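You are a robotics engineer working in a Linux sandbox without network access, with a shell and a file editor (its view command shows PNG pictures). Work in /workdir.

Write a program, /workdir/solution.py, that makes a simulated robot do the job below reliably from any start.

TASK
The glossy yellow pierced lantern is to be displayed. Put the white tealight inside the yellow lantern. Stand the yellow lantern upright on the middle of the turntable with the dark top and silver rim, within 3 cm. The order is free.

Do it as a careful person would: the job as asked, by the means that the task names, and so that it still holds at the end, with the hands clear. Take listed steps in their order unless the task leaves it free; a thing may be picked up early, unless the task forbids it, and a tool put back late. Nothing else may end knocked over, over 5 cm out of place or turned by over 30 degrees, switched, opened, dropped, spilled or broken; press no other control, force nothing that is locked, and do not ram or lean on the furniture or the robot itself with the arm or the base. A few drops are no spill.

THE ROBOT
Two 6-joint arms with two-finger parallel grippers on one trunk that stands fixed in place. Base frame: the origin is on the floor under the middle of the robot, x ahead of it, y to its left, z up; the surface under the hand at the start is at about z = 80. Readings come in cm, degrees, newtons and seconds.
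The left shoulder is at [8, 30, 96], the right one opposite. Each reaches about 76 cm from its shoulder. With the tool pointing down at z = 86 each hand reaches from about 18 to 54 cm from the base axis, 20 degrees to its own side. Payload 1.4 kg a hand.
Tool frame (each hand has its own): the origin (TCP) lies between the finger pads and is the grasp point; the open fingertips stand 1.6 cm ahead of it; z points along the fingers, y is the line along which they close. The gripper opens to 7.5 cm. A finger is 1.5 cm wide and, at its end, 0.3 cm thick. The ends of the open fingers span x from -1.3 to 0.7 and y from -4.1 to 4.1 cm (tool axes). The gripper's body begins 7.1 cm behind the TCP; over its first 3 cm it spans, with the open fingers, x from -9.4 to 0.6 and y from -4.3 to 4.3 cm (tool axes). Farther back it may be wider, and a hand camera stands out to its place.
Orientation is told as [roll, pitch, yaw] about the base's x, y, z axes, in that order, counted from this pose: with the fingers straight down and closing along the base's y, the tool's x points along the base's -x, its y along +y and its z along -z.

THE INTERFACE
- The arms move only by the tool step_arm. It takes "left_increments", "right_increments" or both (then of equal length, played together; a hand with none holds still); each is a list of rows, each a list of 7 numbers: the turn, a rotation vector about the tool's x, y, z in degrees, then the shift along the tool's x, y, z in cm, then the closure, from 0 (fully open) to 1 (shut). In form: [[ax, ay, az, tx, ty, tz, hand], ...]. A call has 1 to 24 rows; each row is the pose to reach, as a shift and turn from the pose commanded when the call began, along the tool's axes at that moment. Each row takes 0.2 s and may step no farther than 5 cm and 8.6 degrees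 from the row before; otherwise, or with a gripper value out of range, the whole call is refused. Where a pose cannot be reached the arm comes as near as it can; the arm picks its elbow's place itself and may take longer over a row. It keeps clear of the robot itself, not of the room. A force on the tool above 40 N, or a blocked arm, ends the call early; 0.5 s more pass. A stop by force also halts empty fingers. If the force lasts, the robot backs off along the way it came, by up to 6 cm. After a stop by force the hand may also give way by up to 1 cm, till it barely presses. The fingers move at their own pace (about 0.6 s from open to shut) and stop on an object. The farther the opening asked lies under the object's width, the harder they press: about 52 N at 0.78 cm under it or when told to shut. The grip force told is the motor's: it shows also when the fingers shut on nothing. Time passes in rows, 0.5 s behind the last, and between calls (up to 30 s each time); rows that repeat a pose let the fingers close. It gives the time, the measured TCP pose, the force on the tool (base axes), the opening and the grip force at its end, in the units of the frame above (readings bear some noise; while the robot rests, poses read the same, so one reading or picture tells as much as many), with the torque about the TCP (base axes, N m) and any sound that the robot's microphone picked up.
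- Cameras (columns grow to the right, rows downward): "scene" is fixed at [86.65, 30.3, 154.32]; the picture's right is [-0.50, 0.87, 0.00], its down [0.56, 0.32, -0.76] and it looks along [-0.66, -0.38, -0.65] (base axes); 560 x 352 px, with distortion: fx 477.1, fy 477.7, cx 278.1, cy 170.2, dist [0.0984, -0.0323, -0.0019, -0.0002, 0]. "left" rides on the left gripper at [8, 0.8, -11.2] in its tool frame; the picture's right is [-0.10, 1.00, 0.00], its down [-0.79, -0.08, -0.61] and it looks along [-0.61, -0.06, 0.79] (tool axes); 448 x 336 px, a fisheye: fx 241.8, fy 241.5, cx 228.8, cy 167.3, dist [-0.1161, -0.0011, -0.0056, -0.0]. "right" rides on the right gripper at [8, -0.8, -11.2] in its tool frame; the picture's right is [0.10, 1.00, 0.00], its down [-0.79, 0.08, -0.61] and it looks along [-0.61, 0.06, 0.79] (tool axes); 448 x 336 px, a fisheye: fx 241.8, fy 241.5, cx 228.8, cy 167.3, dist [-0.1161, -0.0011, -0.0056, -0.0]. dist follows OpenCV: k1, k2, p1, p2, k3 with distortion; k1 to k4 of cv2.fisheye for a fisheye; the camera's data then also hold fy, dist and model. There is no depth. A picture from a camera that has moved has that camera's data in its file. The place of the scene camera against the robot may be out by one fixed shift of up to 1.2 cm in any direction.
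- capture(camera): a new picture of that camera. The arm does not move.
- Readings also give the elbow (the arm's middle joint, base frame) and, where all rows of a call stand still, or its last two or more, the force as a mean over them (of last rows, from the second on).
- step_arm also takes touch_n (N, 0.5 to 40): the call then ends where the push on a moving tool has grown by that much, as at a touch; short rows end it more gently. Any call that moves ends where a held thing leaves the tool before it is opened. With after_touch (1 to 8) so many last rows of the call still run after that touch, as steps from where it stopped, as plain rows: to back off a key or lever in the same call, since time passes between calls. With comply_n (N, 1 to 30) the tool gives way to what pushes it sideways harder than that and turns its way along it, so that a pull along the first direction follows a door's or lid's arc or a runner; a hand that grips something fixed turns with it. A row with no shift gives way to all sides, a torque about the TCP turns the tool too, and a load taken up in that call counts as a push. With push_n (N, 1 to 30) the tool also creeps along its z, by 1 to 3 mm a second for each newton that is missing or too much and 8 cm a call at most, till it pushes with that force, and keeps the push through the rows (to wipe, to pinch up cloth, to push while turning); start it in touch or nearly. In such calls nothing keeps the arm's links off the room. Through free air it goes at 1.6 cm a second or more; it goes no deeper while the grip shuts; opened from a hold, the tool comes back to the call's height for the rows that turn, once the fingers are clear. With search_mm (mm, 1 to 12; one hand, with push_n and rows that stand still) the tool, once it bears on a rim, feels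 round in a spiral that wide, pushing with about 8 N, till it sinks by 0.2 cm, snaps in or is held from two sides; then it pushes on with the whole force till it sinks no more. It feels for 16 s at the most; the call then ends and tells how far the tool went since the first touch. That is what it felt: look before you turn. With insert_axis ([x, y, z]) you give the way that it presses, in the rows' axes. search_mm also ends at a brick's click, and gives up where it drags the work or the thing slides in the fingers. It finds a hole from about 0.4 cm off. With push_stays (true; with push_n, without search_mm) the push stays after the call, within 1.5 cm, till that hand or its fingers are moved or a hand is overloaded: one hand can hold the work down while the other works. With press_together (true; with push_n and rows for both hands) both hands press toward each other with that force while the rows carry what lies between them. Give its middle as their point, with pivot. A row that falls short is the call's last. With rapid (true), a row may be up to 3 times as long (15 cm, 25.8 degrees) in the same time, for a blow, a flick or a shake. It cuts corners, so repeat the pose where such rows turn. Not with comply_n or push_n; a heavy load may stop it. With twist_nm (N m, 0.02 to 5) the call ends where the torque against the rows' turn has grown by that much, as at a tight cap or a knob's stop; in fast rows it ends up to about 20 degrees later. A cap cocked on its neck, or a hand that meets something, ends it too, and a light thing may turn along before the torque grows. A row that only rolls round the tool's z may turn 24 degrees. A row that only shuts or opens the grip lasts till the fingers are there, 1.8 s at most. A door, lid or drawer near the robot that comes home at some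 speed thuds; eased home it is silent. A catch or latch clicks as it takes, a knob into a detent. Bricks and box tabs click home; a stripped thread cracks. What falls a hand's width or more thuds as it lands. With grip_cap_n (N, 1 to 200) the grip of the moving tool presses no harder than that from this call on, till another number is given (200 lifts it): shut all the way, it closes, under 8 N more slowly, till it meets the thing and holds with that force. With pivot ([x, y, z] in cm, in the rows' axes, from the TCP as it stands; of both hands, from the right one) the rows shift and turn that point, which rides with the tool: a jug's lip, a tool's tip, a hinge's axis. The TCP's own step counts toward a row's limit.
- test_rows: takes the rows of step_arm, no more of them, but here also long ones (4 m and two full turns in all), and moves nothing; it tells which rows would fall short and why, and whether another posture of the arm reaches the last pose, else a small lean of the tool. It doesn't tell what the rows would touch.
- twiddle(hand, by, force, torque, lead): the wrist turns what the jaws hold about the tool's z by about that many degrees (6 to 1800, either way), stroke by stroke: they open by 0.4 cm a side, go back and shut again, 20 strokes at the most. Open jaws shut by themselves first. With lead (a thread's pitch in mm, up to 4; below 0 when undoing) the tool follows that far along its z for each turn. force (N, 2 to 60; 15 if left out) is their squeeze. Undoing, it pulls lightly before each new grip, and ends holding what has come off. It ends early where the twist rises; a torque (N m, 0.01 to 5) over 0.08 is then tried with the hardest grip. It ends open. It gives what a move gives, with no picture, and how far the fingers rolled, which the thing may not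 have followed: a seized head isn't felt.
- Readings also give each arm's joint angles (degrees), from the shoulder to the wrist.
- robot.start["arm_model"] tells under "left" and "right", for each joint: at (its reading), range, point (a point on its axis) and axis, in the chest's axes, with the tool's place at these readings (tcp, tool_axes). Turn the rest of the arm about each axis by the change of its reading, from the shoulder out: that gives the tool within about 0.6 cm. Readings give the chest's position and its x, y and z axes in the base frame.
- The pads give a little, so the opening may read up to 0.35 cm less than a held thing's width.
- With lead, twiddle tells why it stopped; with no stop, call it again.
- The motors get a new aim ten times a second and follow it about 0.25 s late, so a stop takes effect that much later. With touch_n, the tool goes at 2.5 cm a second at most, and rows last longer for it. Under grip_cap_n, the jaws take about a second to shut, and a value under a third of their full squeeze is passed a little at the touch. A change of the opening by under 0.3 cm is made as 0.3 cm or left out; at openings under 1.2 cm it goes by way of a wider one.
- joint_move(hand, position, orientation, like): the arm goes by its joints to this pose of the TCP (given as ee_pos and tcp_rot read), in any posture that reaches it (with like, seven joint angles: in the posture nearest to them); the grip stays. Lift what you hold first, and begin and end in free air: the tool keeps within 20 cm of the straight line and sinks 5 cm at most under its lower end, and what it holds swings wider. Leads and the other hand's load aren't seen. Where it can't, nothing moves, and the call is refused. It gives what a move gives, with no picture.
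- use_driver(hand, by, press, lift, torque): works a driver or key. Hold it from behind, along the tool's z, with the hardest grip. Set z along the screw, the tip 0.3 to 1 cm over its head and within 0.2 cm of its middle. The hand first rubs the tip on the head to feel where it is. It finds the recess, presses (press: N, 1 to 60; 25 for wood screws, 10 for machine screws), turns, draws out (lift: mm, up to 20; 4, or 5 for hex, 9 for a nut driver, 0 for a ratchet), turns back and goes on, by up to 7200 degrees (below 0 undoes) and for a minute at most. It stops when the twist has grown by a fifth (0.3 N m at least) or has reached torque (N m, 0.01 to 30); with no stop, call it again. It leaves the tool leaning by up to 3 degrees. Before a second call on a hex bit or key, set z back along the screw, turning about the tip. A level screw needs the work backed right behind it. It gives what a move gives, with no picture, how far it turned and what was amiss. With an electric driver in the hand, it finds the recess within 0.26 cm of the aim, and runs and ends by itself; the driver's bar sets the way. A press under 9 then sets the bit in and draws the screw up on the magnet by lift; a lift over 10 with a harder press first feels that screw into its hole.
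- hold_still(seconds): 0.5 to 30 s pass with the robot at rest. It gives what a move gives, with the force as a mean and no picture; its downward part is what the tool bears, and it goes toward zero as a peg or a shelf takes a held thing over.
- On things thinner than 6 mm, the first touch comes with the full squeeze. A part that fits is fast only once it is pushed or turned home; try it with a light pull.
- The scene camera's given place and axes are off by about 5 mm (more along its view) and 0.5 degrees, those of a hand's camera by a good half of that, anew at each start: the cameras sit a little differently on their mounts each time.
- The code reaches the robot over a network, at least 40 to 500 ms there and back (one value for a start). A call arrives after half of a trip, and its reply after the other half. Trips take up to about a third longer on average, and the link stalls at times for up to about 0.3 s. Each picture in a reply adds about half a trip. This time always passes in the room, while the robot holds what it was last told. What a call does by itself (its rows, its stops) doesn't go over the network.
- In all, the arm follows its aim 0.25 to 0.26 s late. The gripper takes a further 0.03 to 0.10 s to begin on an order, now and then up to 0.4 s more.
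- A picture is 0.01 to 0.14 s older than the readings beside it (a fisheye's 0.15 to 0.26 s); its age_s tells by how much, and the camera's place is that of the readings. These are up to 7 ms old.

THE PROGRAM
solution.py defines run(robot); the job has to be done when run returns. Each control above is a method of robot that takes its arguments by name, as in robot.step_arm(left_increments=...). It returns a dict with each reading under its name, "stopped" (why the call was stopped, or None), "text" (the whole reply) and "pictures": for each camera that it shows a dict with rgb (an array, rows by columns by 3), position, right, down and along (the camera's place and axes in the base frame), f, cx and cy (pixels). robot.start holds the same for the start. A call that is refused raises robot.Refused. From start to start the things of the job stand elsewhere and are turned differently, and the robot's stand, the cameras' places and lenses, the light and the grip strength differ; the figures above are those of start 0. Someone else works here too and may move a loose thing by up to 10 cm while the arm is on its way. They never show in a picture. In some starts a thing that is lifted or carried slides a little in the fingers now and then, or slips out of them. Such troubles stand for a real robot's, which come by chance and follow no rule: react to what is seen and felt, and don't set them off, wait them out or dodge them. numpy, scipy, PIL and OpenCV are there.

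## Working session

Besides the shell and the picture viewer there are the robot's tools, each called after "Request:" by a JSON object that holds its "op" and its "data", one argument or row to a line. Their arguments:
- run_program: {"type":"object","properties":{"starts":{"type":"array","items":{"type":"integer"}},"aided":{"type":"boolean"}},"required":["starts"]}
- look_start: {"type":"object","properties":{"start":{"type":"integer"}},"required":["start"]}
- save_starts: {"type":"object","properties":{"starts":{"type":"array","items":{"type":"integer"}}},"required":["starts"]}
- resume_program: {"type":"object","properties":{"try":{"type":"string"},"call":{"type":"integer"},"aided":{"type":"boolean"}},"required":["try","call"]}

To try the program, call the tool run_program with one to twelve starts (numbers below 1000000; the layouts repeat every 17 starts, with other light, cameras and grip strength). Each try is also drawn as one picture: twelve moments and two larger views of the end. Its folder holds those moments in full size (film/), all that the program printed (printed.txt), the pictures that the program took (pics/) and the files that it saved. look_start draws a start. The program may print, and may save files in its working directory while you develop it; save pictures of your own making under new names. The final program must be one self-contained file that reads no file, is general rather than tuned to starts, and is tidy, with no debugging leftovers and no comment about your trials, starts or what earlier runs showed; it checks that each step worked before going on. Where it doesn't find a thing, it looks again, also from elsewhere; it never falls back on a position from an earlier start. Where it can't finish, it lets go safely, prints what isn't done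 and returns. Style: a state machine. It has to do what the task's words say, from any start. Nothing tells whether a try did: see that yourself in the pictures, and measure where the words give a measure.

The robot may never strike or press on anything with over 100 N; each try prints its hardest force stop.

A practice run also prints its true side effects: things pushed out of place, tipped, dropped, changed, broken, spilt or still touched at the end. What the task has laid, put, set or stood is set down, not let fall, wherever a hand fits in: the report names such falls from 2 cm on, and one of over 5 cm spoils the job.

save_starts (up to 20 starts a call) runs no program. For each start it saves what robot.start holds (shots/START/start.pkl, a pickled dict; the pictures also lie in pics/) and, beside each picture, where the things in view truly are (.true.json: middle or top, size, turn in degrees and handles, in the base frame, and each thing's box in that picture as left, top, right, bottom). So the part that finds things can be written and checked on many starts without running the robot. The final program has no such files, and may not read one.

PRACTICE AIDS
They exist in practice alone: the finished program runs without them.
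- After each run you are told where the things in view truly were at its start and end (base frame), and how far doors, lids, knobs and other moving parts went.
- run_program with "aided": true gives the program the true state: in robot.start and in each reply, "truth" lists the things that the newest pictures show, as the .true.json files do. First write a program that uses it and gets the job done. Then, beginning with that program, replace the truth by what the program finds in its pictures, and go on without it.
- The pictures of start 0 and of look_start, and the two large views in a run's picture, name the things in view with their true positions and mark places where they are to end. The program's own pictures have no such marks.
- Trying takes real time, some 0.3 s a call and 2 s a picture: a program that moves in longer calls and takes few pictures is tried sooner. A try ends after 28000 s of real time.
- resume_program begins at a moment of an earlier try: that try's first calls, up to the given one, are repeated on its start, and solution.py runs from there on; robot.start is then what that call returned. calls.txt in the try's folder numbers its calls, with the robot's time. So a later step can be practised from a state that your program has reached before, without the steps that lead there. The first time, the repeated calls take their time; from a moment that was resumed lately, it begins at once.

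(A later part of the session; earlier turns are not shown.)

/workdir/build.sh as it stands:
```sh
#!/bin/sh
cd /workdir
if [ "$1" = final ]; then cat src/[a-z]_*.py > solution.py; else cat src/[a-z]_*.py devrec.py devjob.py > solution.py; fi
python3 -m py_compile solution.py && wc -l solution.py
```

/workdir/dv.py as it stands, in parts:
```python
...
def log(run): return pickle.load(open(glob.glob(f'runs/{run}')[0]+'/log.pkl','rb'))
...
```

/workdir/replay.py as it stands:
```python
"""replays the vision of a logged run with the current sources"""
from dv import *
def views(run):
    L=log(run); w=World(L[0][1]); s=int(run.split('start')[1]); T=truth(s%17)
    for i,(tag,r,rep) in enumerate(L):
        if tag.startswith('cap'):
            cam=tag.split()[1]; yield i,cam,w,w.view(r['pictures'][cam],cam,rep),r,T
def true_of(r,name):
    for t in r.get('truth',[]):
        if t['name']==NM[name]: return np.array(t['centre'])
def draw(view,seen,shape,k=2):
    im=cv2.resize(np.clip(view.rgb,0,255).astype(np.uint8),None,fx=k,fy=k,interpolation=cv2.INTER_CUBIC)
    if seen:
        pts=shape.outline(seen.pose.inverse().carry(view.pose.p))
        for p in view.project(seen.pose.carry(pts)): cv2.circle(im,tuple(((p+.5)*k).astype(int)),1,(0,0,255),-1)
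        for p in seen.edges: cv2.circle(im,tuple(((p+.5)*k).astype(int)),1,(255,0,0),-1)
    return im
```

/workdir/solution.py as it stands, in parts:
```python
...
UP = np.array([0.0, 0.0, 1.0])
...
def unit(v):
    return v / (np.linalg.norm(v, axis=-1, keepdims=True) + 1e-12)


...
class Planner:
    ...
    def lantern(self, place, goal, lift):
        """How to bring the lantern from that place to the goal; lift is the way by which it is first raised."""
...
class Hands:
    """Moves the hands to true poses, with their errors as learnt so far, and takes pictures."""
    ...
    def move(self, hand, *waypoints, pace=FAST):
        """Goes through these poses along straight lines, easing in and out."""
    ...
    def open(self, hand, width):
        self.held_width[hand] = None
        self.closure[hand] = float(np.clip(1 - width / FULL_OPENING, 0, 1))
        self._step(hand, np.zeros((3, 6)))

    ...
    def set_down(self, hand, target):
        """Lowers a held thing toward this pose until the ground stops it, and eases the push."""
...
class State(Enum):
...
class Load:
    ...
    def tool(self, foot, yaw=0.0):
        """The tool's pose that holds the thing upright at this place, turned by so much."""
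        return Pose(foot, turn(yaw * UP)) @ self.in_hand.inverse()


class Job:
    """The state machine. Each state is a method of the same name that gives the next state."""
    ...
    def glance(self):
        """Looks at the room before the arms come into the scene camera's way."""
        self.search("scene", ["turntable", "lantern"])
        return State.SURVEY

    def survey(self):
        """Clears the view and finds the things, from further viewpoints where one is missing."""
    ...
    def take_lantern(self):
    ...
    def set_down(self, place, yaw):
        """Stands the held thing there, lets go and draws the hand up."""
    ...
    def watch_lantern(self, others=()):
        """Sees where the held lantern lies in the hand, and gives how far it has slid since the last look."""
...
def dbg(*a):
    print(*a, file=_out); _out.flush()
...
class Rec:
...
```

```bash
cd /workdir; cat src/g_job.py
```

```text
# ---------------------------------------------------------------- the job

class State(Enum):
    GLANCE = auto()
    SURVEY = auto()
    CHOOSE = auto()
    TAKE_TEALIGHT = auto()
    PUT_TEALIGHT = auto()
    CHECK_TEALIGHT = auto()
    TAKE_LANTERN = auto()
    SHIFT_LANTERN = auto()
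    LIFT_LANTERN = auto()
    PUT_LANTERN = auto()
    CHECK_LANTERN = auto()
    PUT_BACK = auto()
    RECOVER = auto()
    GIVE_UP = auto()
    DONE = auto()


@dataclass
class Load:
    """A held thing: the plan it was taken by, where it stood and how it lies in the hand."""
    name: str
    plan: Plan
    origin: np.ndarray
    in_hand: Pose

    def tool(self, foot, yaw=0.0):
        """The tool's pose that holds the thing upright at this place, turned by so much."""
        return Pose(foot, turn(yaw * UP)) @ self.in_hand.inverse()


class Job:
    """The state machine. Each state is a method of the same name that gives the next state."""
    MAX_VISITS = {State.SURVEY: 16, State.CHOOSE: 24, State.RECOVER: 6}
    MAX_SHIFTS, MAX_REGRIPS = 4, 2
    TEALIGHT_FORCE, TEALIGHT_WIDTHS = 15.0, (3.2, 4.1)
    WALL_FORCE, WALL_WIDTHS = 60.0, (0.25, 2.6)
    SAFE_SLIDE = 1.2
    ON_MIDDLE = 2.0

    # Where the right hand looks from, mirrored for the left: x, y, z, azimuth, tilt. It rests at the first.
    VIEWPOINTS = [(32, -30, 106, 5, 22), (36, -16, 108, 20, 26), (42, -32, 104, -5, 20), (30, -44, 104, -20, 20),
                  (24, -26, 98, 10, 12), (46, -18, 108, 25, 30)]

    def __init__(self, robot):
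        self.world = World(robot.start)
        self.hands = Hands(robot, self.world)
        self.planner = Planner(self.world)
        self.refused = robot.Refused
        self.visits = Counter()
        self.views = []
        self.plan = None
        self.load = None
        self.spare_place = None
        self.tealight_inside = False
        self.lantern_displayed = False
        self.trouble = "the steps did not work out"

    def run(self):
        state = State.GLANCE
        while state is not State.DONE:
            self.visits[state] += 1
            if any(self.visits[counted] > most for counted, most in self.MAX_VISITS.items()):
                state = State.GIVE_UP
            try:
                state = getattr(self, state.name.lower())()
            except (Mishap, self.refused) as mishap:
                self.trouble = str(mishap)
                print(f"{state.name}: {mishap}")
                state = State.RECOVER

    # ---- the states

    def glance(self):
        """Looks at the room before the arms come into the scene camera's way."""
        self.search("scene", ["turntable", "lantern"])
        return State.SURVEY

    def survey(self):
        """Clears the view and finds the things, from further viewpoints where one is missing."""
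        names = ["turntable", "lantern"] + ([] if self.tealight_inside or self.load else ["tealight"])
        for hand in HANDS:
            self.go_to_viewpoint(hand, 0)
        self.views, missing = [], set(names if self.visits[State.SURVEY] == 1 else names[1:])
        for camera in ("scene", *HANDS):
            missing -= self.search(camera, names)
        for hand in HANDS:
            for viewpoint in range(1, len(self.VIEWPOINTS)):
                if missing == {"tealight"} and viewpoint == 1 and self.see_inside():
                    self.tealight_inside, missing = True, set()
                if missing:
                    for name in missing:
                        self.world.forget(name)
                    self.go_to_viewpoint(hand, viewpoint)
                    missing -= self.search(hand, names) | self.search("scene", names)
            self.go_to_viewpoint(hand, 0)
        if missing:
            self.trouble = "could not find the " + " and the ".join(sorted(missing))
            return State.GIVE_UP
        if "tealight" in names and gap(self.world["tealight"], self.world["lantern"]) < MOUTH_R:
            self.tealight_inside = True
        return State.CHOOSE

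    def choose(self):
        """Plans the next step; where the lantern stands badly for it, plans to shift the lantern first."""
        lantern = self.world["lantern"]
        if self.load:
            self.plan = self.planner.tealight(lantern, self.load.plan)
            return State.PUT_TEALIGHT if self.plan.room > ENOUGH_ROOM / 2 else State.PUT_BACK
        if self.tealight_inside and self.lantern_on_middle():
            return State.CHECK_LANTERN
        display = self.planner.display(lantern)
        if self.tealight_inside:
            self.plan, state = display, State.TAKE_LANTERN
        else:
            self.plan, state = self.planner.tealight(lantern), State.TAKE_TEALIGHT
        awkward = self.plan.room < ENOUGH_ROOM or (display.room < ENOUGH_ROOM and self.plan.tilt > 24)
        if awkward and not on_platter(lantern) and self.visits[State.SHIFT_LANTERN] < self.MAX_SHIFTS:
            shift = self.planner.shift(self.views, not self.tealight_inside)
            if shift:
                self.plan, state = shift, State.TAKE_LANTERN
        if self.plan.room > 0:
            return state
        self.trouble = "the things stand where the hands cannot work on them"
        return State.GIVE_UP

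    def take_tealight(self):
        plan = self.plan
        self.prepare(plan.hand, FULL_OPENING)
        instead = self.approach("tealight", lambda place: tealight_grip(place, plan.take, plan.tilt), (11.0, 5.0, 2.5))
        if instead:
            return instead
        self.grip("tealight", self.TEALIGHT_FORCE, self.TEALIGHT_WIDTHS)
        self.spare_place = self.world["lantern"]
        self.hands.rise(plan.hand, self.hands.pose(plan.hand).p[2] + 2.5, Hands.GENTLE)
        return State.PUT_TEALIGHT

    def put_tealight(self):
        """Lets go of the tealight deep in the lantern. The fingers narrow again before they come out."""
        plan, hand = self.plan, self.plan.hand
        instead = self.approach("lantern", lambda place: release_pose(place, plan.put, plan.tilt), (10.0, 6.5, 4.5))
        if instead:
            return instead
        for _ in range(3):
            self.hands.open(hand, self.hands.width(hand) + 0.45)
            self.hands.open(hand, 2.2)
            if self.hands.width(hand) < self.TEALIGHT_WIDTHS[0]:
                self.load = None
                self.hands.rise(hand, self.hands.pose(hand).p[2] + 6.5, Hands.GENTLE)
                return State.CHECK_TEALIGHT
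            self.hands.rise(hand, self.hands.pose(hand).p[2] + 0.8, Hands.GENTLE)
        raise Mishap("the tealight is still between the fingers")

    def check_tealight(self):
        self.world.forget("tealight")
        self.tealight_inside = self.see_inside() is not False
        return State.SURVEY

    def take_lantern(self):
        plan = self.plan
        self.prepare(plan.hand, PINCH_OPENING)
        instead = self.approach("lantern", lambda place: rim_pinch(place, plan.take, plan.tilt, plan.side), (9.5, 7.0, 5.2))
        if instead:
            return instead
        self.grip("lantern", self.WALL_FORCE, self.WALL_WIDTHS)
        self.watch_lantern()
        return State.LIFT_LANTERN if on_platter(plan.goal) else State.SHIFT_LANTERN

    def shift_lantern(self):
        load, plan = self.load, self.plan
        self.hands.settle(plan.hand, load.tool(load.origin + SHIFT_H * UP), within=0.5, tries=5)
        self.watch_lantern()
        self.hands.move(plan.hand, load.tool(plan.goal + SHIFT_H * UP, plan.put - plan.take), pace=Hands.GENTLE)
        self.watch_lantern()
        self.set_down(plan.goal, plan.put - plan.take)
        return State.SURVEY

    def lift_lantern(self):
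        """Lifts the lantern above the platter's level. One that slides far in the fingers is taken anew."""
        load, hand = self.load, self.plan.hand
        top, slid = lift_top(load.origin, self.world["turntable"]), 0.0
        for foot in (load.origin + min(4.5, top[2] - load.origin[2]) * UP, top):
            self.hands.move(hand, load.tool(foot), pace=Hands.CARRYING)
            slid += self.watch_lantern()
            if slid > self.SAFE_SLIDE and self.visits[State.PUT_BACK] < self.MAX_REGRIPS:
                print("The lantern has slid in the fingers; taking it anew.")
                return State.PUT_BACK
        if self.held_foot()[2] < top[2] - 0.7:
            self.hands.settle(hand, load.tool(top), within=0.7, pace=Hands.CARRYING)
        return State.PUT_LANTERN

    def put_lantern(self):
        load, plan = self.load, self.plan
        yaw = plan.put - plan.take
        self.hands.move(plan.hand, load.tool(self.world["turntable"] + CARRY_H * UP, yaw), pace=Hands.CARRYING)
        self.watch_lantern(["turntable"])
        self.set_down(self.world["turntable"] + PLATTER_H * UP, yaw)
        return State.CHECK_LANTERN

    def check_lantern(self):
        """With the hands clear, sees whether the lantern stands upright on the turntable's middle."""
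        hand, sightings = self.plan.hand, []
        for camera in (hand, hand, "scene"):
            sightings.append(self.hands.look(camera, ["turntable", "lantern"])[1].get("lantern"))
            self.go_to_viewpoint(hand, 0)
        self.lantern_displayed = any(map(stands_upright, sightings)) and self.lantern_on_middle()
        if self.lantern_displayed:
            return State.DONE
        self.world.forget("lantern")
        return State.SURVEY

    def put_back(self):
        """Sets the held thing down where it came from, or on the platter if it is over that."""
        load, hand = self.load, self.load.plan.hand
        foot, place, yaw = self.held_foot(), load.origin, 0.0
        if load.name == "tealight" and gap(place, self.world["lantern"]) < 12:
            place = max(place, self.spare_place, key=lambda p: gap(p, self.world["lantern"]))
        if load.name == "lantern":
            self.watch_lantern()
            if gap(foot, self.world["turntable"]) < PLATTER_R - LANTERN_R:
                axes = (self.hands.pose(hand) @ load.in_hand).R
                place, yaw = np.r_[foot[:2], TABLE_Z + PLATTER_H], turn_between(np.eye(3), axes)[2]
        if gap(foot, place) > 1.5:
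            self.hands.move(hand, load.tool(np.r_[place[:2], foot[2]], yaw), pace=Hands.CARRYING)
        if foot[2] > place[2] + 5:
            self.hands.move(hand, load.tool(place + 4 * UP, yaw), pace=Hands.CARRYING)
        self.set_down(place, yaw)
        return State.SURVEY

    def recover(self):
        """Draws the hands up after a mishap; what has left a hand has to be found again."""
        if self.load and self.hands.holds(self.load.plan.hand):
            if self.load.name == "lantern":
                return State.PUT_BACK
        elif self.load:
            self.world.forget(self.load.name)
            self.load, self.tealight_inside = None, False
        for hand in HANDS:
            if not self.hands.holds(hand):
                self.hands.open(hand, self.hands.width(hand) + (2.0 if self.hands.closure[hand] == 1 else 0.0))
            self.hands.rise(hand, self.safe_height())
        return State.SURVEY

    def give_up(self):
        try:
            if self.load and self.hands.holds(self.load.plan.hand):
                self.put_back()
            self.recover()
        except (Mishap, self.refused) as mishap:
            print(f"Could not clear the hands: {mishap}")
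        undone = [text for done, text in ((self.tealight_inside, "the tealight is not in the lantern"),
                                          (self.lantern_displayed, "the lantern is not on the turntable's middle"))
                  if not done]
        print(f"Not done: {'; '.join(undone)} ({self.trouble}).")
        return State.DONE

    # ---- their parts

    def safe_height(self):
        return max(TRAVEL_Z, self.world["lantern"][2] + LANTERN_H + 4.0)

    def lantern_on_middle(self):
        lantern = self.world["lantern"]
        return on_platter(lantern) and gap(lantern, self.world["turntable"]) < self.ON_MIDDLE

    def held_foot(self):
        return self.hands.pose(self.load.plan.hand).carry(self.load.in_hand.p)

    def pace(self):
        return Hands.CARRYING if self.load else Hands.FAST

    def go_to_viewpoint(self, hand, number):
        x, y, z, azimuth, tilt = self.VIEWPOINTS[number]
        mirror = 1 if hand == "right" else -1
        target = Pose(np.array([x, mirror * y, z], float), aim(mirror * azimuth, tilt))
        if np.linalg.norm(self.hands.pose(hand).p - target.p) > 3:
            self.hands.travel(hand, target, self.safe_height(), self.pace())

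    def search(self, camera, names):
        """Looks for these things and gives the names of those found. The tealight is too small for the scene camera."""
        view, found = self.hands.look(camera, [name for name in names if camera != "scene" or name != "tealight"])
        self.views.append(view)
        return set(found)

    def prepare(self, hand, opening):
        for other in HANDS:
            if other != hand:
                self.go_to_viewpoint(other, 0)
        if abs(self.hands.width(hand) - opening) > 0.3:
            self.hands.open(hand, opening)

    def approach(self, name, pose_at, heights):
        """Comes down onto a thing, looking from each of these heights and correcting the aim.

        Where the thing does not lie as planned, the hand stays above it and the state to go on with is given.
        """
        hand, planned = self.plan.hand, self.world[name]

        def above(height):
            return pose_at(self.world[name]).shifted(height * UP)

        self.hands.travel(hand, above(heights[0]), self.safe_height(), self.pace())
        for height, precision in zip(heights, (None, 0.5, 0.35)):
            if precision:
                self.hands.settle(hand, above(height), within=precision, pace=1.5)
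            seen = self.hands.look(hand, [name])[1].get(name)
            off = gap(self.world[name], planned)
            if not seen or off > 4.0:
                print(f"The {name} is not where it was; looking for it.")
                return State.SURVEY
            if off > 2.0:
                return State.CHOOSE
            if name == "lantern" and not stands_upright(seen):
                raise Mishap("the lantern does not stand upright")
        if gap(self.hands.pose(hand).p, above(0.0).p) > 0.4:
            self.hands.settle(hand, above(heights[-1]), within=0.35)
        self.hands.move(hand, above(0.8), pace=0.6)
        if self.hands.settle(hand, above(0.0), within=0.25, pace=0.4, tries=2) > 1.0:
            raise Mishap(f"the hand could not get down to the {name}")
        return None

    def grip(self, name, force, widths):
        hand = self.plan.hand
        if not self.hands.grip(hand, force, widths):
            raise Mishap(f"the fingers did not close on the {name}")
        place = self.world[name]
        self.load = Load(name, self.plan, place, self.hands.pose(hand).inverse() @ upright(place))

    def set_down(self, place, yaw):
        """Stands the held thing there, lets go and draws the hand up."""
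        load, hand = self.load, self.load.plan.hand
        self.hands.set_down(hand, load.tool(place, yaw))
        self.world.assume(load.name, np.r_[self.held_foot()[:2], place[2]], sd=1.0)
        self.load = None
        self.hands.open(hand, self.hands.width(hand) + 2.6)
        self.hands.rise(hand, place[2] + LANTERN_H + 4.0, Hands.GENTLE)

    def watch_lantern(self, others=()):
        """Sees where the held lantern lies in the hand, and gives how far it has slid since the last look."""
        load, hand, shape = self.load, self.load.plan.hand, SHAPES["lantern"]
        view, _ = self.hands.look(hand)
        tool, before = self.hands.pose(hand), load.in_hand
        guesses = [(tool @ before).shifted(-drop * UP) for drop in (0.0, 1.5, 3.0)]
        guesses += [fit_patch(view, hull, guesses[0]) for hull in yellow_patches(view)[:1]]
        seen = max((fit_shape(view, shape, guess, narrowing(20), tilt_sd=0.1) for guess in guesses),
                   key=lambda sighting: sighting.matched)
        if seen.matched > 0.25:
            load.in_hand = Pose(tool.inverse().carry(seen.pose.p), before.R)
        view.hide((tool @ load.in_hand).carry(shape.points), margin=6)
        self.world.observe(view, others, reach=4.0)
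        return np.linalg.norm(load.in_hand.p - before.p)

    def see_inside(self):
        """Whether a look from above shows the tealight in the lantern; None where no hand gets such a look."""
        lookout = self.planner.lookout(self.world["lantern"])
        if lookout is None:
            return None
        hand, pose = lookout
        self.prepare(hand, self.hands.width(hand))
        self.hands.travel(hand, pose, self.safe_height())
        view, found = self.hands.look(hand, ["lantern"])
        pale, shown = pale_area_inside(view, self.world["lantern"])
        if found and (pale > 2.0 or shown > 18.0):
            return bool(pale > 2.0)
        return None


def run(robot):
    Job(robot).run()
```

```bash
cd /workdir; cat devrec.py devjob.py; cat t_slide.py; cat summ.py; cat dv.py; ls runs | tail -30
```

```text
# ================= development recorder
import pickle as _pk
np.set_printoptions(precision=2, suppress=True, linewidth=200)
_out = open('dev.txt', 'w')
def dbg(*a):
    print(*a, file=_out); _out.flush()
def _truth(r):
    return ' '.join(f"{t['name'].split()[-1][:3]}{t['centre']}/{t.get('tilt')}" for t in r.get('truth', []) if t['name'] in ('tealight', 'pierced lantern'))
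class Rec:
    def __init__(s, robot):
        s._r = robot; s.start = robot.start; s.Refused = robot.Refused; s.log = [('start', robot.start, robot.start)]; s.last = robot.start; s.n = 0
    def __getattr__(s, name):
        f = getattr(s._r, name)
        def call(**kw):
            r = f(**kw); s.n += 1
            if name == 'capture':
                s.log.append(('cap ' + kw['camera'], r, s.last)); dbg(s.n, 'capture', kw['camera'], 'log', len(s.log) - 1, _truth(r))
            else:
                if 'left_ee_pos' in r: s.last = r
                s.log.append((name, r, kw))
                extra = [l for l in r['text'].split('\n') if not l.startswith(('t:', 'left_', 'right_', 'chest', 'left joints', 'right joints'))]
                for h in [h for h in ('left', 'right') if h + '_increments' in kw or kw.get('hand') == h] or ['right']:
                    rows = kw.get(h + '_increments', [[0] * 7])
                    dbg(s.n, h[0], len(rows), np.array(rows[-1][3:]), {k: v for k, v in kw.items() if 'incr' not in k} or '', '->', r.get(h + '_ee_pos'), r.get(h + '_tcp_rot'), 'F', r.get(h + '_force'), 'w', r.get(h + '_gripper_width'), r.get(h + '_grip_force'), r['stopped'] or '', [e for e in extra if 'held thing' not in e] or '', 't', r.get('t'), _truth(r))
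            return r
        return call
_run = run
def run(robot):
    rec = Rec(robot)
    try:
        _run(rec)
    finally:
        _pk.dump(rec.log, open('log.pkl', 'wb'))

# ================= development hooks
def _wrap(cls, name, show):
    f = getattr(cls, name)
    def g(self, *a, **k):
        r = f(self, *a, **k); show(self, r, *a, **k); return r
    setattr(cls, name, g)
def _state(name):
    f = getattr(Job, name)
    def g(self):
        dbg('==', name.upper())
        try: return f(self)
        except Exception as e:
            dbg('== EXC', repr(e)); raise
    setattr(Job, name, g)
for _s in State:
    if _s is not State.DONE: _state(_s.name.lower())
_wrap(Job, 'choose', lambda s, r: dbg('== plan', r.name, s.plan.hand, 'tilt', s.plan.tilt, 'take %.0f put %.0f room %.1f side %d' % (s.plan.take, s.plan.put, s.plan.room, s.plan.side), s.plan.goal))
_wrap(Hands, 'look', lambda s, r, c, *a, **k: dbg('     saw', *[f"{n} {s.world[n]} {f.matched:.2f}/{f.in_view:.2f};" for n, f in r[1].items()], 'err', s.world[c]))
_wrap(Hands, 'move', lambda s, r, h, *w, **k: dbg('     miss', s.pose(h).p - w[-1].p, turn_between(w[-1].R, s.pose(h).R)))
def _lih(s, r, *a):
    P = s.hands.pose(s.load.plan.hand) @ s.load.in_hand
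    dbg('== in_hand slid %.2f' % r, s.load.in_hand.p, 'mid', P.carry([0, 0, 4.5]), 'w', s.hands.width(s.load.plan.hand), 'T', s.world['turntable'])
_wrap(Job, 'watch_lantern', _lih)
_pai = pale_area_inside
def pale_area_inside(*a):
    r = _pai(*a); dbg('== pale', np.array(r)); return r
from replay import *
def tr(r,name):
    for t in r.get('truth',[]):
        if t['name']==NM[name]: return t
for run in [d[5:] for a in sys.argv[1:] for d in sorted(glob.glob(f'runs/{a}_*'))]:
    L=log(run); prev=None; line=[]
    for i,(tag,r,kw) in enumerate(L):
        if tag!='step_arm': continue
        h='left' if 'left_increments' in kw else 'right'; w=r[h+'_gripper_width']
        if r[h+'_grip_force']<5:
            if line: print(run,' '.join(line))
            line=[]; prev=None; continue
        n='tealight' if w>3 else 'lantern'; t=tr(r,n)
        if not t: continue
        P=read_pose(r,h); q=P.inverse().carry(np.array(t['centre']))
        if prev is None: line=[f"{n[:3]} w{w:.2f} F{r[h+'_grip_force']:.0f}"]
        else:
            d=P.R@(q-prev[0]); big=np.linalg.norm(d)>(.55 if n=='lantern' else .35) or abs(w-prev[1])>.04
            line.append(f"[{i}: dz{d[2]:.1f} xy{np.hypot(*d[:2]):.1f} w{w:.2f} t{t.get('tilt')} z{t['centre'][2]:.0f}]" if big else '.')
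        prev=(q,w)
import sys, glob, re
import numpy as np
for d in sorted(glob.glob(f'runs/{sys.argv[1]}_*'), key=lambda s:int(s.split('start')[1])):
    out=[]; last={}; held=False; F=0
    for l in open(d+'/dev.txt'):
        if l.startswith('== plan'): p=l.split(); out.append(f"[{p[3][0]}{p[5]} {p[11]}]")
        elif l.startswith('== in_hand'): out.append(l.split()[3])
        elif l.startswith('== pale'): out.append('pale'+'/'.join(f'{float(x):.0f}' for x in re.findall(r'[\d.]+',l)))
        elif l.startswith('== EXC'): out.append('!!'+l[14:60].strip())
        elif l.startswith('=='):
            n=l.split()[1]
            if n not in('CHOOSE','GLANCE'): out.append(''.join(w[:2 if i==0 else 1] for i,w in enumerate(n.split('_'))))
        elif 'out of reach' in l: out.append('OOR')
        m=re.search(r' w ([\d.]+) ([-\d.]+)',l)
        if m and l[0].isdigit():
            washeld=held; held=float(m.group(2))>5
            for n,c in re.findall(r'(tea|lan)\[([^\]]*)\]',l):
                c=np.array(eval(c))
                if n in last and not held and not washeld and np.linalg.norm(c-last[n])>1: out.append(f'MOVED-{n}{np.linalg.norm(c-last[n]):.1f}@{l.split()[0]}')
                last[n]=c
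    print(d[5:], ' '.join(out)[:420])
from data import *
exec(''.join(open('src/'+f).read() for f in ['d_arm.py','e_plan.py']))
from PIL import Image
def log(run): return pickle.load(open(glob.glob(f'runs/{run}')[0]+'/log.pkl','rb'))
def pic(L,i): return list(L[i][1]['pictures'].values())[0]['rgb']
003_start0
003_start12
003_start3
003_start7
005_start3
006_start3
007_start3
007_start9
008_start0
008_start1
008_start3
008_start8
009_start10
009_start12
009_start15
009_start2
009_start4
009_start5
009_start6
009_start7
010_start10
010_start11
010_start12
010_start13
010_start14
010_start16
010_start2
010_start4
010_start5
010_start7
```

```bash
cd /workdir; python3 t_slide.py 010 2>&1 | head -120; sed -n 55,85p runs/010_start11/calls.txt | cut -c1-200
```

```text
010_start10 lan w0.99 F53 . . . . . . . . . . .
010_start10 tea w3.70 F13 . . . . . . .
010_start10 lan w1.14 F53 . . [84: dz0.1 xy0.8 w1.14 t2 z100] . . . . . .
010_start11 tea w3.67 F14 . [17: dz-0.5 xy0.5 w3.64 t3 z95] . . . . .
010_start11 lan w1.05 F55 [47: dz-1.4 xy0.8 w0.73 t7 z86] [50: dz-0.4 xy0.1 w0.66 t7 z86] . . .
010_start11 lan w0.98 F55 . [74: dz-14.3 xy5.9 w0.00 t69 z86]
010_start12 tea w3.67 F15 . [32: dz-0.1 xy0.4 w3.67 t2 z96] . . . . . .
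010_start12 lan w1.33 F58 . . . . . . . . .
010_start13 tea w3.68 F14 . [17: dz-0.1 xy0.6 w3.68 t1 z97] . . . . . .
010_start13 lan w0.88 F60 . . . . . . . . .
010_start13 lan w1.40 F60 . . [83: dz0.3 xy1.0 w0.87 t14 z101] . . . .
010_start14 tea w3.67 F14 . . . . . . .
010_start14 lan w0.95 F58 . . . . . . . . . .
010_start14 lan w1.39 F58 . . [95: dz0.2 xy1.0 w1.39 t3 z101] . . . . . . .
010_start16 lan w0.93 F56 . [20: dz-1.2 xy0.0 w0.78 t2 z85] . . . . . . .
010_start16 tea w3.66 F14 . . . . . . . .
010_start16 lan w1.18 F56 . . . . . . . . . .
010_start2 tea w3.67 F15 . . . . . . .
010_start2 lan w0.95 F56 . . . . . . . .
010_start2 lan w1.21 F55
010_start2 lan w0.77 F56 . [82: dz0.0 xy0.3 w0.73 t15 z89] . . . . . . . . .
010_start2 lan w1.14 F56 [114: dz-0.6 xy0.9 w0.97 t4 z86] [116: dz0.1 xy0.4 w0.88 t7 z100] . . . . . . . .
010_start2 lan w1.19 F56 . [150: dz0.1 xy0.7 w1.06 t7 z101] [152: dz0.4 xy0.5 w0.97 t11 z101] . . . . . .
010_start4 tea w3.67 F16 . . . . . . .
010_start4 lan w1.33 F58 [49: dz-0.2 xy0.5 w1.09 t2 z85] . . . . . . [59: dz-0.0 xy0.0 w1.05 t7 z97] . .
010_start5 tea w3.67 F15 . [18: dz-0.0 xy0.4 w3.67 t2 z96] . . . . . .
010_start5 lan w0.97 F59 . . . . . . . . . . .
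010_start5 lan w1.29 F59 . . [86: dz0.1 xy1.0 w1.29 t7 z102] . . . . . .
010_start5 lan w1.05 F59 . . . . . . . .
010_start7 tea w3.69 F13 . [26: dz0.0 xy0.6 w3.69 t2 z96] . . . . .
010_start7 lan w1.48 F52 . . [61: dz0.4 xy0.3 w1.18 t9 z101] . . . . .
55 92.4 s step_arm
56 96.5 s step_arm
57 97.0 s capture
58 97.8 s capture
59 98.5 s capture
60 100.6 s step_arm
61 104.7 s step_arm
62 105.8 s step_arm
63 106.3 s capture
64 108.1 s step_arm
65 108.5 s capture
66 110.1 s step_arm
67 110.6 s capture
68 113.8 s step_arm
69 115.3 s step_arm
70 117.7 s step_arm
71 118.1 s capture
72 120.1 s step_arm
73 120.6 s capture
74 124.1 s step_arm
75 125.6 s step_arm
76 127.4 s step_arm
77 130.9 s step_arm
78 131.4 s capture
79 132.3 s capture
80 133.2 s capture
81 137.3 s step_arm
82 137.7 s capture
83 140.6 s step_arm
84 141.0 s capture
85 142.0 s capture
```

```bash
cd /workdir; grep -n -A40 '^68 ' runs/010_start11/dev.txt | cut -c1-260 | head -40; python3 - <<'E'
from dv import *
L=log('010_start11')
for i in (70,72,74):
    print(i,L[i][0],{k:(np.round(v,2).tolist() if 'incr' in k else v) for k,v in L[i][2].items()})
print(L[74][1]['text'])
print(L[70][1]['truth'])
E
```

```text
149:68 l 10 [ 2.03 -0.27  3.75  0.39]  -> [43.6, -2.28, 85.69] [8.3, -28.1, -54.4] F [0.8, -0.7, 2.9] w 4.55 0.0   t 113.8 tea[39.7, -5.3, 81.4]/0 lan[39.3, -5.3, 84.5]/0
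150-     miss [ 0.   -0.02  0.1 ] [-0.01 -0.09 -0.11]
151-69 l 3 [ 0.44 -0.1   0.78  0.39]  -> [43.69, -2.3, 84.75] [8.3, -28.1, -54.3] F [-0.6, 1.0, 2.1] w 4.55 0.0   t 115.3 tea[39.7, -5.3, 81.4]/0 lan[39.3, -5.3, 84.5]/0
152-     miss [ 0.1  -0.05 -0.03] [-0.06 -0.09 -0.19]
153-70 l 5 [0. 0. 0. 1.] {'grip_cap_n': 60.0} -> [43.7, -2.27, 84.73] [8.4, -28.0, -54.4] F [-0.3, -0.7, 2.2] w 0.98 55.2   t 117.7 tea[39.6, -5.5, 81.5]/1 lan[39.2, -5.4, 84.5]/1
154-71 capture left log 71 tea[39.6, -5.5, 81.5]/1 lan[39.2, -5.4, 84.5]/1
155-     saw err [ 0.76 -0.86  0.    0.56 -0.49 -1.49  5.09 -0.15 -0.23  0.15  0.24 -0.09 -0.03]
156-== in_hand slid 0.57 [ 2.82 -5.    4.19] mid [38.88 -6.14 84.15] w 0.98 T [51.19 20.18 80.08]
157-== LIFT_LANTERN
158-72 l 4 [-1.8   0.76 -4.42  1.  ]  -> [42.81, -1.15, 87.02] [7.7, -24.7, -54.2] F [0.0, -0.7, -4.5] w 0.98 55.1   t 120.1 tea[38.5, -4.3, 83.7]/4 lan[38.3, -4.3, 86.7]/4
159-     miss [-0.67  0.67 -2.52] [0.38 3.42 0.15]
160-73 capture left log 73 tea[38.6, -4.3, 83.7]/4 lan[38.3, -4.3, 86.7]/4
161-     saw err [ 0.76 -0.86  0.    0.56 -0.49 -1.49  5.09 -0.12 -0.18  0.11  0.19 -0.07 -0.03]
162-== in_hand slid 0.05 [ 2.82 -5.02  4.24] mid [38.   -5.   86.45] w 0.98 T [51.19 20.18 80.08]
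163-74 l 10 [ -4.19   6.84 -12.58   1.  ]  -> [45.77, 2.75, 100.2] [8.8, -29.4, -54.4] F [1.0, 0.3, 0.9] w 0.0 40.7 stopped in row 9 (left hand): the held thing left the tool; the commanded pose is now the measured one ['heard: thud'] t 124.1 tea[47.1, 5.6, 82
164-== EXC Mishap('what the hand held has slipped out')
165-== RECOVER
166-75 r 3 [0.  0.  0.  0.7]  -> [33.89, -29.85, 106.75] [0.4, -25.8, -0.3] F [0.5, 0.5, 0.8] w 2.24 0.0   t 125.6 tea[47.1, 5.6, 82.4]/50 lan[45.8, 3.3, 85.5]/69
167-76 l 3 [0.   0.   0.   0.73]  -> [45.76, 2.74, 100.2] [8.8, -29.4, -54.5] F [-0.5, -0.7, 0.2] w 1.99 0.0   t 127.4 tea[47.1, 5.6, 82.4]/50 lan[45.8, 3.3, 85.5]/69
168-== SURVEY
169-77 l 13 [ 24.64   8.55 -19.01   0.73]  -> [32.27, 31.45, 105.58] [3.4, -20.8, -9.5] F [2.5, -0.3, 1.1] w 1.99 0.1   t 130.9 tea[47.1, 5.6, 82.4]/50 lan[45.8, 3.3, 85.5]/69
170-     miss [-0.04  0.24 -0.38] [-0.28 -0.2  -0.03]
171-78 capture scene log 78 tea[47.1, 5.6, 82.4]/50 lan[45.8, 3.3, 85.5]/69
172-     saw turntable [51.2  20.2  80.07] 0.77/1.00; err [ 0.48  0.45  0.12 -0.52  1.15 -1.03]
173-79 capture right log 79 tea[47.1, 5.6, 82.4]/50 lan[45.8, 3.3, 85.5]/69
174-     saw turntable [51.1  20.16 80.02] 0.88/0.97; lantern [45.73  4.17 80.06] 0.76/1.00; err [-1.28  0.49  0.    0.36  2.26 -2.29 -5.95 -0.93 -0.34 -0.11 -0.12 -0.11 -0.12]
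175-80 capture left log 80 lan[45.8, 3.3, 85.5]/69
176-     saw err [ 0.84 -0.9   0.    0.61 -0.45 -1.47  5.12 -0.01 -0.02  0.01  0.02 -0.01 -0.  ]
177-81 l 13 [-13.36 -24.68  11.36   0.73]  -> [44.85, 5.27, 98.66] [2.9, -18.8, -37.2] F [-8.5, 6.3, -4.7] w 1.99 0.1   t 137.3 lan[45.8, 3.3, 85.5]/69
178-     miss [-0.43  0.03  0.61] [ 0.16  0.22 -0.38]
179-82 capture left log 82 tea[47.1, 5.6, 82.4]/50 lan[45.8, 3.3, 85.5]/69
180-     saw err [ 0.84 -0.9   0.    0.61 -0.45 -1.47  5.12 -0.   -0.    0.    0.   -0.   -0.  ]
181-== pale [ 9.97 21.94]
182-83 r 7 [-3.25 14.6  -0.34  0.7 ]  -> [36.59, -15.33, 108.73] [0.1, -28.9, 14.4] F [-4.7, -2.6, -5.5] w 2.24 0.1   t 140.6 tea[47.1, 5.6, 82.4]/50 lan[45.8, 3.3, 85.5]/69
183-     miss [ 0.02 -0.36  0.09] [ 0.52  0.27 -0.29]
184-84 capture right log 84 tea[47.1, 5.6, 82.4]/50 lan[45.8, 3.3, 85.5]/69
185-     saw turntable [51.33 20.29 80.04] 0.76/1.00; lantern [45.46  3.67 80.17] 0.66/1.00; err [-1.41  0.61  0.    0.35  2.2  -2.43 -6.05 -0.44 -0.06 -0.32  0.17 -0.12  0.1 ]
186-85 capture scene log 85 tea[47.1, 5.6, 82.4]/50 lan[45.8, 3.3, 85.5]/69
187-     saw turntable [51.33 20.3  80.04] 0.81/1.00; err [ 0.53  0.45  0.18 -0.45  1.29 -1.21]
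188-86 r 8 [ -0.25 -17.12   4.43   0.7 ]  -> [43.17, -31.2, 104.96] [0.5, -23.7, -10.8] F [-2.4, 0.8, -2.4] w 2.24 0.0   t 144.9 tea[47.1, 5.6, 82.4]/50 lan[45.8, 3.3, 85.5]/69
70 step_arm {'left_increments': [[0.0, 0.0, 0.0, 0.0, 0.0, 0.0, 1.0], [0.0, 0.0, 0.0, 0.0, 0.0, 0.0, 1.0], [0.0, 0.0, 0.0, 0.0, 0.0, 0.0, 1.0], [0.0, 0.0, 0.0, 0.0, 0.0, 0.0, 1.0], [0.0, 0.0, 0.0, 0.0, 0.0, 0.0, 1.0]], 'grip_cap_n': 60.0}
72 step_arm {'left_increments': [[-0.01, -0.02, 0.01, -0.36, 0.15, -0.89, 1.0], [-0.03, -0.04, 0.03, -0.9, 0.38, -2.21, 1.0], [-0.05, -0.07, 0.04, -1.43, 0.6, -3.53, 1.0], [-0.06, -0.08, 0.05, -1.8, 0.76, -4.42, 1.0]]}
74 step_arm {'left_increments': [[-0.05, -0.25, -0.02, -0.3, 0.49, -0.91, 1.0], [-0.1, -0.53, -0.03, -0.65, 1.06, -1.95, 1.0], [-0.17, -0.87, -0.06, -1.07, 1.74, -3.2, 1.0], [-0.25, -1.27, -0.08, -1.56, 2.54, -4.68, 1.0], [-0.33, -1.71, -0.11, -2.09, 3.42, -6.29, 1.0], [-0.42, -2.15, -0.14, -2.63, 4.3, -7.9, 1.0], [-0.49, -2.55, -0.17, -3.12, 5.1, -9.38, 1.0], [-0.56, -2.89, -0.19, -3.54, 5.78, -10.64, 1.0], [-0.62, -3.18, -0.21, -3.89, 6.35, -11.68, 1.0], [-0.66, -3.42, -0.22, -4.19, 6.84, -12.58, 1.0]]}
t: 124.1
left_ee_pos: [45.77, 2.75, 100.2]
left_tcp_rot: [8.8, -29.4, -54.4]
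left_force: [1.0, 0.3, 0.9]
left_moment: [-0.01, 0.02, 0.02]
left_gripper_width: 0.0
left_grip_force: 40.7
left_joint angles: [35.7, 28.7, 0.0, 66.3, 54.5, 89.4, -16.3]
left_elbow: [17.89, 21.38, 119.2]
right_ee_pos: [33.89, -29.85, 106.75]
right_tcp_rot: [0.4, -25.8, -0.3]
right_force: [0.0, 0.4, 0.4]
right_moment: [-0.01, 0.01, -0.04]
right_gripper_width: 2.24
right_grip_force: 0.0
right_joint angles: [0.1, -9.7, 0.0, 94.2, 69.6, 89.8, 0.4]
right_elbow: [3.58, -30.0, 122.0]
left joints allow a turn about the tool's z of: [100.0, -140.0]
chest position: [-0.01, 0.01, 96.0]
chest axes: [[1.0, 0.0, 0.0], [0.0, 1.0, 0.0], [0.0, 0.0, 1.0]]
heard: thud
stopped in row 9 (left hand): the held thing left the tool; the commanded pose is now the measured one
[{'name': 'tealight', 'centre': [39.6, -5.5, 81.5], 'size': [3.8, 3.8, 1.7], 'yaw': 27.0, 'tilt': 1, 'foot_top_z': [80.6, 82.4]}, {'name': 'pierced lantern', 'centre': [39.2, -5.4, 84.5], 'size': [10.2, 10.2, 9.0], 'yaw': 109.0, 'tilt': 1, 'foot_top_z': [80.0, 89.1]}, {'name': 'top of the turntable', 'top': [52.0, 20.0, 92.5], 'size': [20.0, 20.0], 'yaw': -90.0}, {'name': 'rolling pin', 'centre': [63.5, -14.0, 82.8], 'size': [30.0, 5.5, 5.5], 'yaw': -90.0, 'tilt': 0, 'foot_top_z': [80.0, 85.5], 'handles': [[63.5, -3.0, 82.8], [63.5, -25.0, 82.7]]}, {'name': 'turntable base', 'centre': [52.0, 20.0, 85.1], 'size': [18.8, 18.8, 10.2], 'yaw': -90.0, 'tilt': 0, 'foot_top_z': [80.0, 90.2]}, {'name': 'turntable platter', 'centre': [52.0, 20.0, 91.9], 'handles': [[37.2, 20.0, 91.9]], 'moves': 'turns', 'axis': [0.0, 0.0, 1.0], 'pivot': [52.0, 20.0, 92.5], 'now': -0.0, 'shut_open': [0.0, 90.0]}, {'name': 'small ball of soft clay', 'centre': [71.0, 14.5, 83.1], 'corners': [[72.8, 16.1, 84.0], [69.3, 16.7, 82.9], [69.3, 12.5, 83.0], [72.7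, 12.5, 83.0]], 'top_z': 85.4}, {'name': 'scrap dish', 'centre': [75.0, -13.0, 81.8], 'size': [12.0, 11.7, 3.6], 'yaw': -90.0, 'tilt': 0, 'foot_top_z': [80.0, 83.6]}, {'name': 'clay board', 'centre': [70.5, 20.0, 80.6], 'size': [26.0, 17.0, 1.2], 'yaw': -88.0, 'tilt': 0, 'foot_top_z': [80.0, 81.2]}, {'name': 'stirring stick', 'centre': [40.0, -56.0, 80.2], 'size': [17.0, 1.6, 0.5], 'yaw': -92.0, 'tilt': 0, 'foot_top_z': [80.0, 80.5]}, {'name': 'mop brush', 'centre': [45.0, -56.0, 80.5], 'size': [22.0, 1.5, 1.1], 'yaw': -92.0, 'tilt': 1, 'foot_top_z': [79.8, 81.2]}, {'name': 'bisque test tile', 'centre': [62.0, -42.0, 80.4], 'size': [7.0, 7.0, 0.9], 'yaw': -90.0, 'tilt': 0, 'foot_top_z': [80.0, 80.9]}, {'name': 'liner brush', 'centre': [48.3, -56.0, 80.5], 'size': [22.0, 1.1, 1.1], 'yaw': -89.0, 'tilt': 1, 'foot_top_z': [79.8, 81.2]}, {'name': 'round brush', 'centre': [51.6, -56.0, 80.5], 'size': [22.0, 1.2, 1.2], 'yaw': -86.0, 'tilt': 1, 'foot_top_z': [79.7, 81.3]}, {'name': 'pierced leather-hard cup', 'centre': [77.0, -30.0, 84.5], 'size': [10.2, 10.2, 9.0], 'yaw': -50.0, 'tilt': 0, 'foot_top_z': [80.0, 88.9]}, {'name': 'bisque test tile', 'centre': [62.0, -52.0, 80.4], 'size': [7.0, 7.0, 0.9], 'yaw': -90.0, 'tilt': 0, 'foot_top_z': [80.0, 80.9]}]
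```

```bash
cd /workdir; cp solution.py old/solution_010.py; cat > exp4.py <<'E'

# ================= experiment: wall pinch at several forces
def _exp(robot):
    job = Job(robot)
    job.glance(); job.survey()
    forces = [18.0, 35.0, 60.0]
    k0 = int(abs(job.world['lantern'][0]) * 100) % 3
    for k in range(6):
        F = forces[(k + k0) % 3]
        job.WALL_FORCE = F
        for attempt in range(3):
            place = job.world['lantern']
            job.plan = job.planner.lantern(place, place, 8 * UP)
            dbg('== plan X', job.plan.hand, 'tilt', job.plan.tilt, 'take %.0f put %.0f room %.1f side %d' % (job.plan.take, job.plan.put, job.plan.room, job.plan.side), F)
            nxt = job.take_lantern()
            if job.load: break
            if nxt is State.SURVEY: job.tealight_inside = True; job.survey()
        load, hand = job.load, job.plan.hand
        away = unit((place - job.world['turntable']) * [1, 1, 0])
        try:
            for foot, yaw in ((place + 4.5 * UP, 0), (place + 14 * UP + 2 * away, 0), (place + 14 * UP + 10 * away, 15), (place + 14 * UP + 2 * away, 0), (place + 4.5 * UP, 0)):
                job.hands.move(hand, load.tool(foot, yaw), pace=Hands.CARRYING)
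            job.watch_lantern()
            job.set_down(place, 0.0)
        except Mishap as m:
            print('mishap', m); return
def run(robot):
    rec = Rec(robot)
    try:
        _exp(rec)
    finally:
        _pk.dump(rec.log, open('log.pkl', 'wb'))
E
./build.sh; cat exp4.py >> solution.py; python3 -m py_compile solution.py
```

```text
1384 solution.py
```

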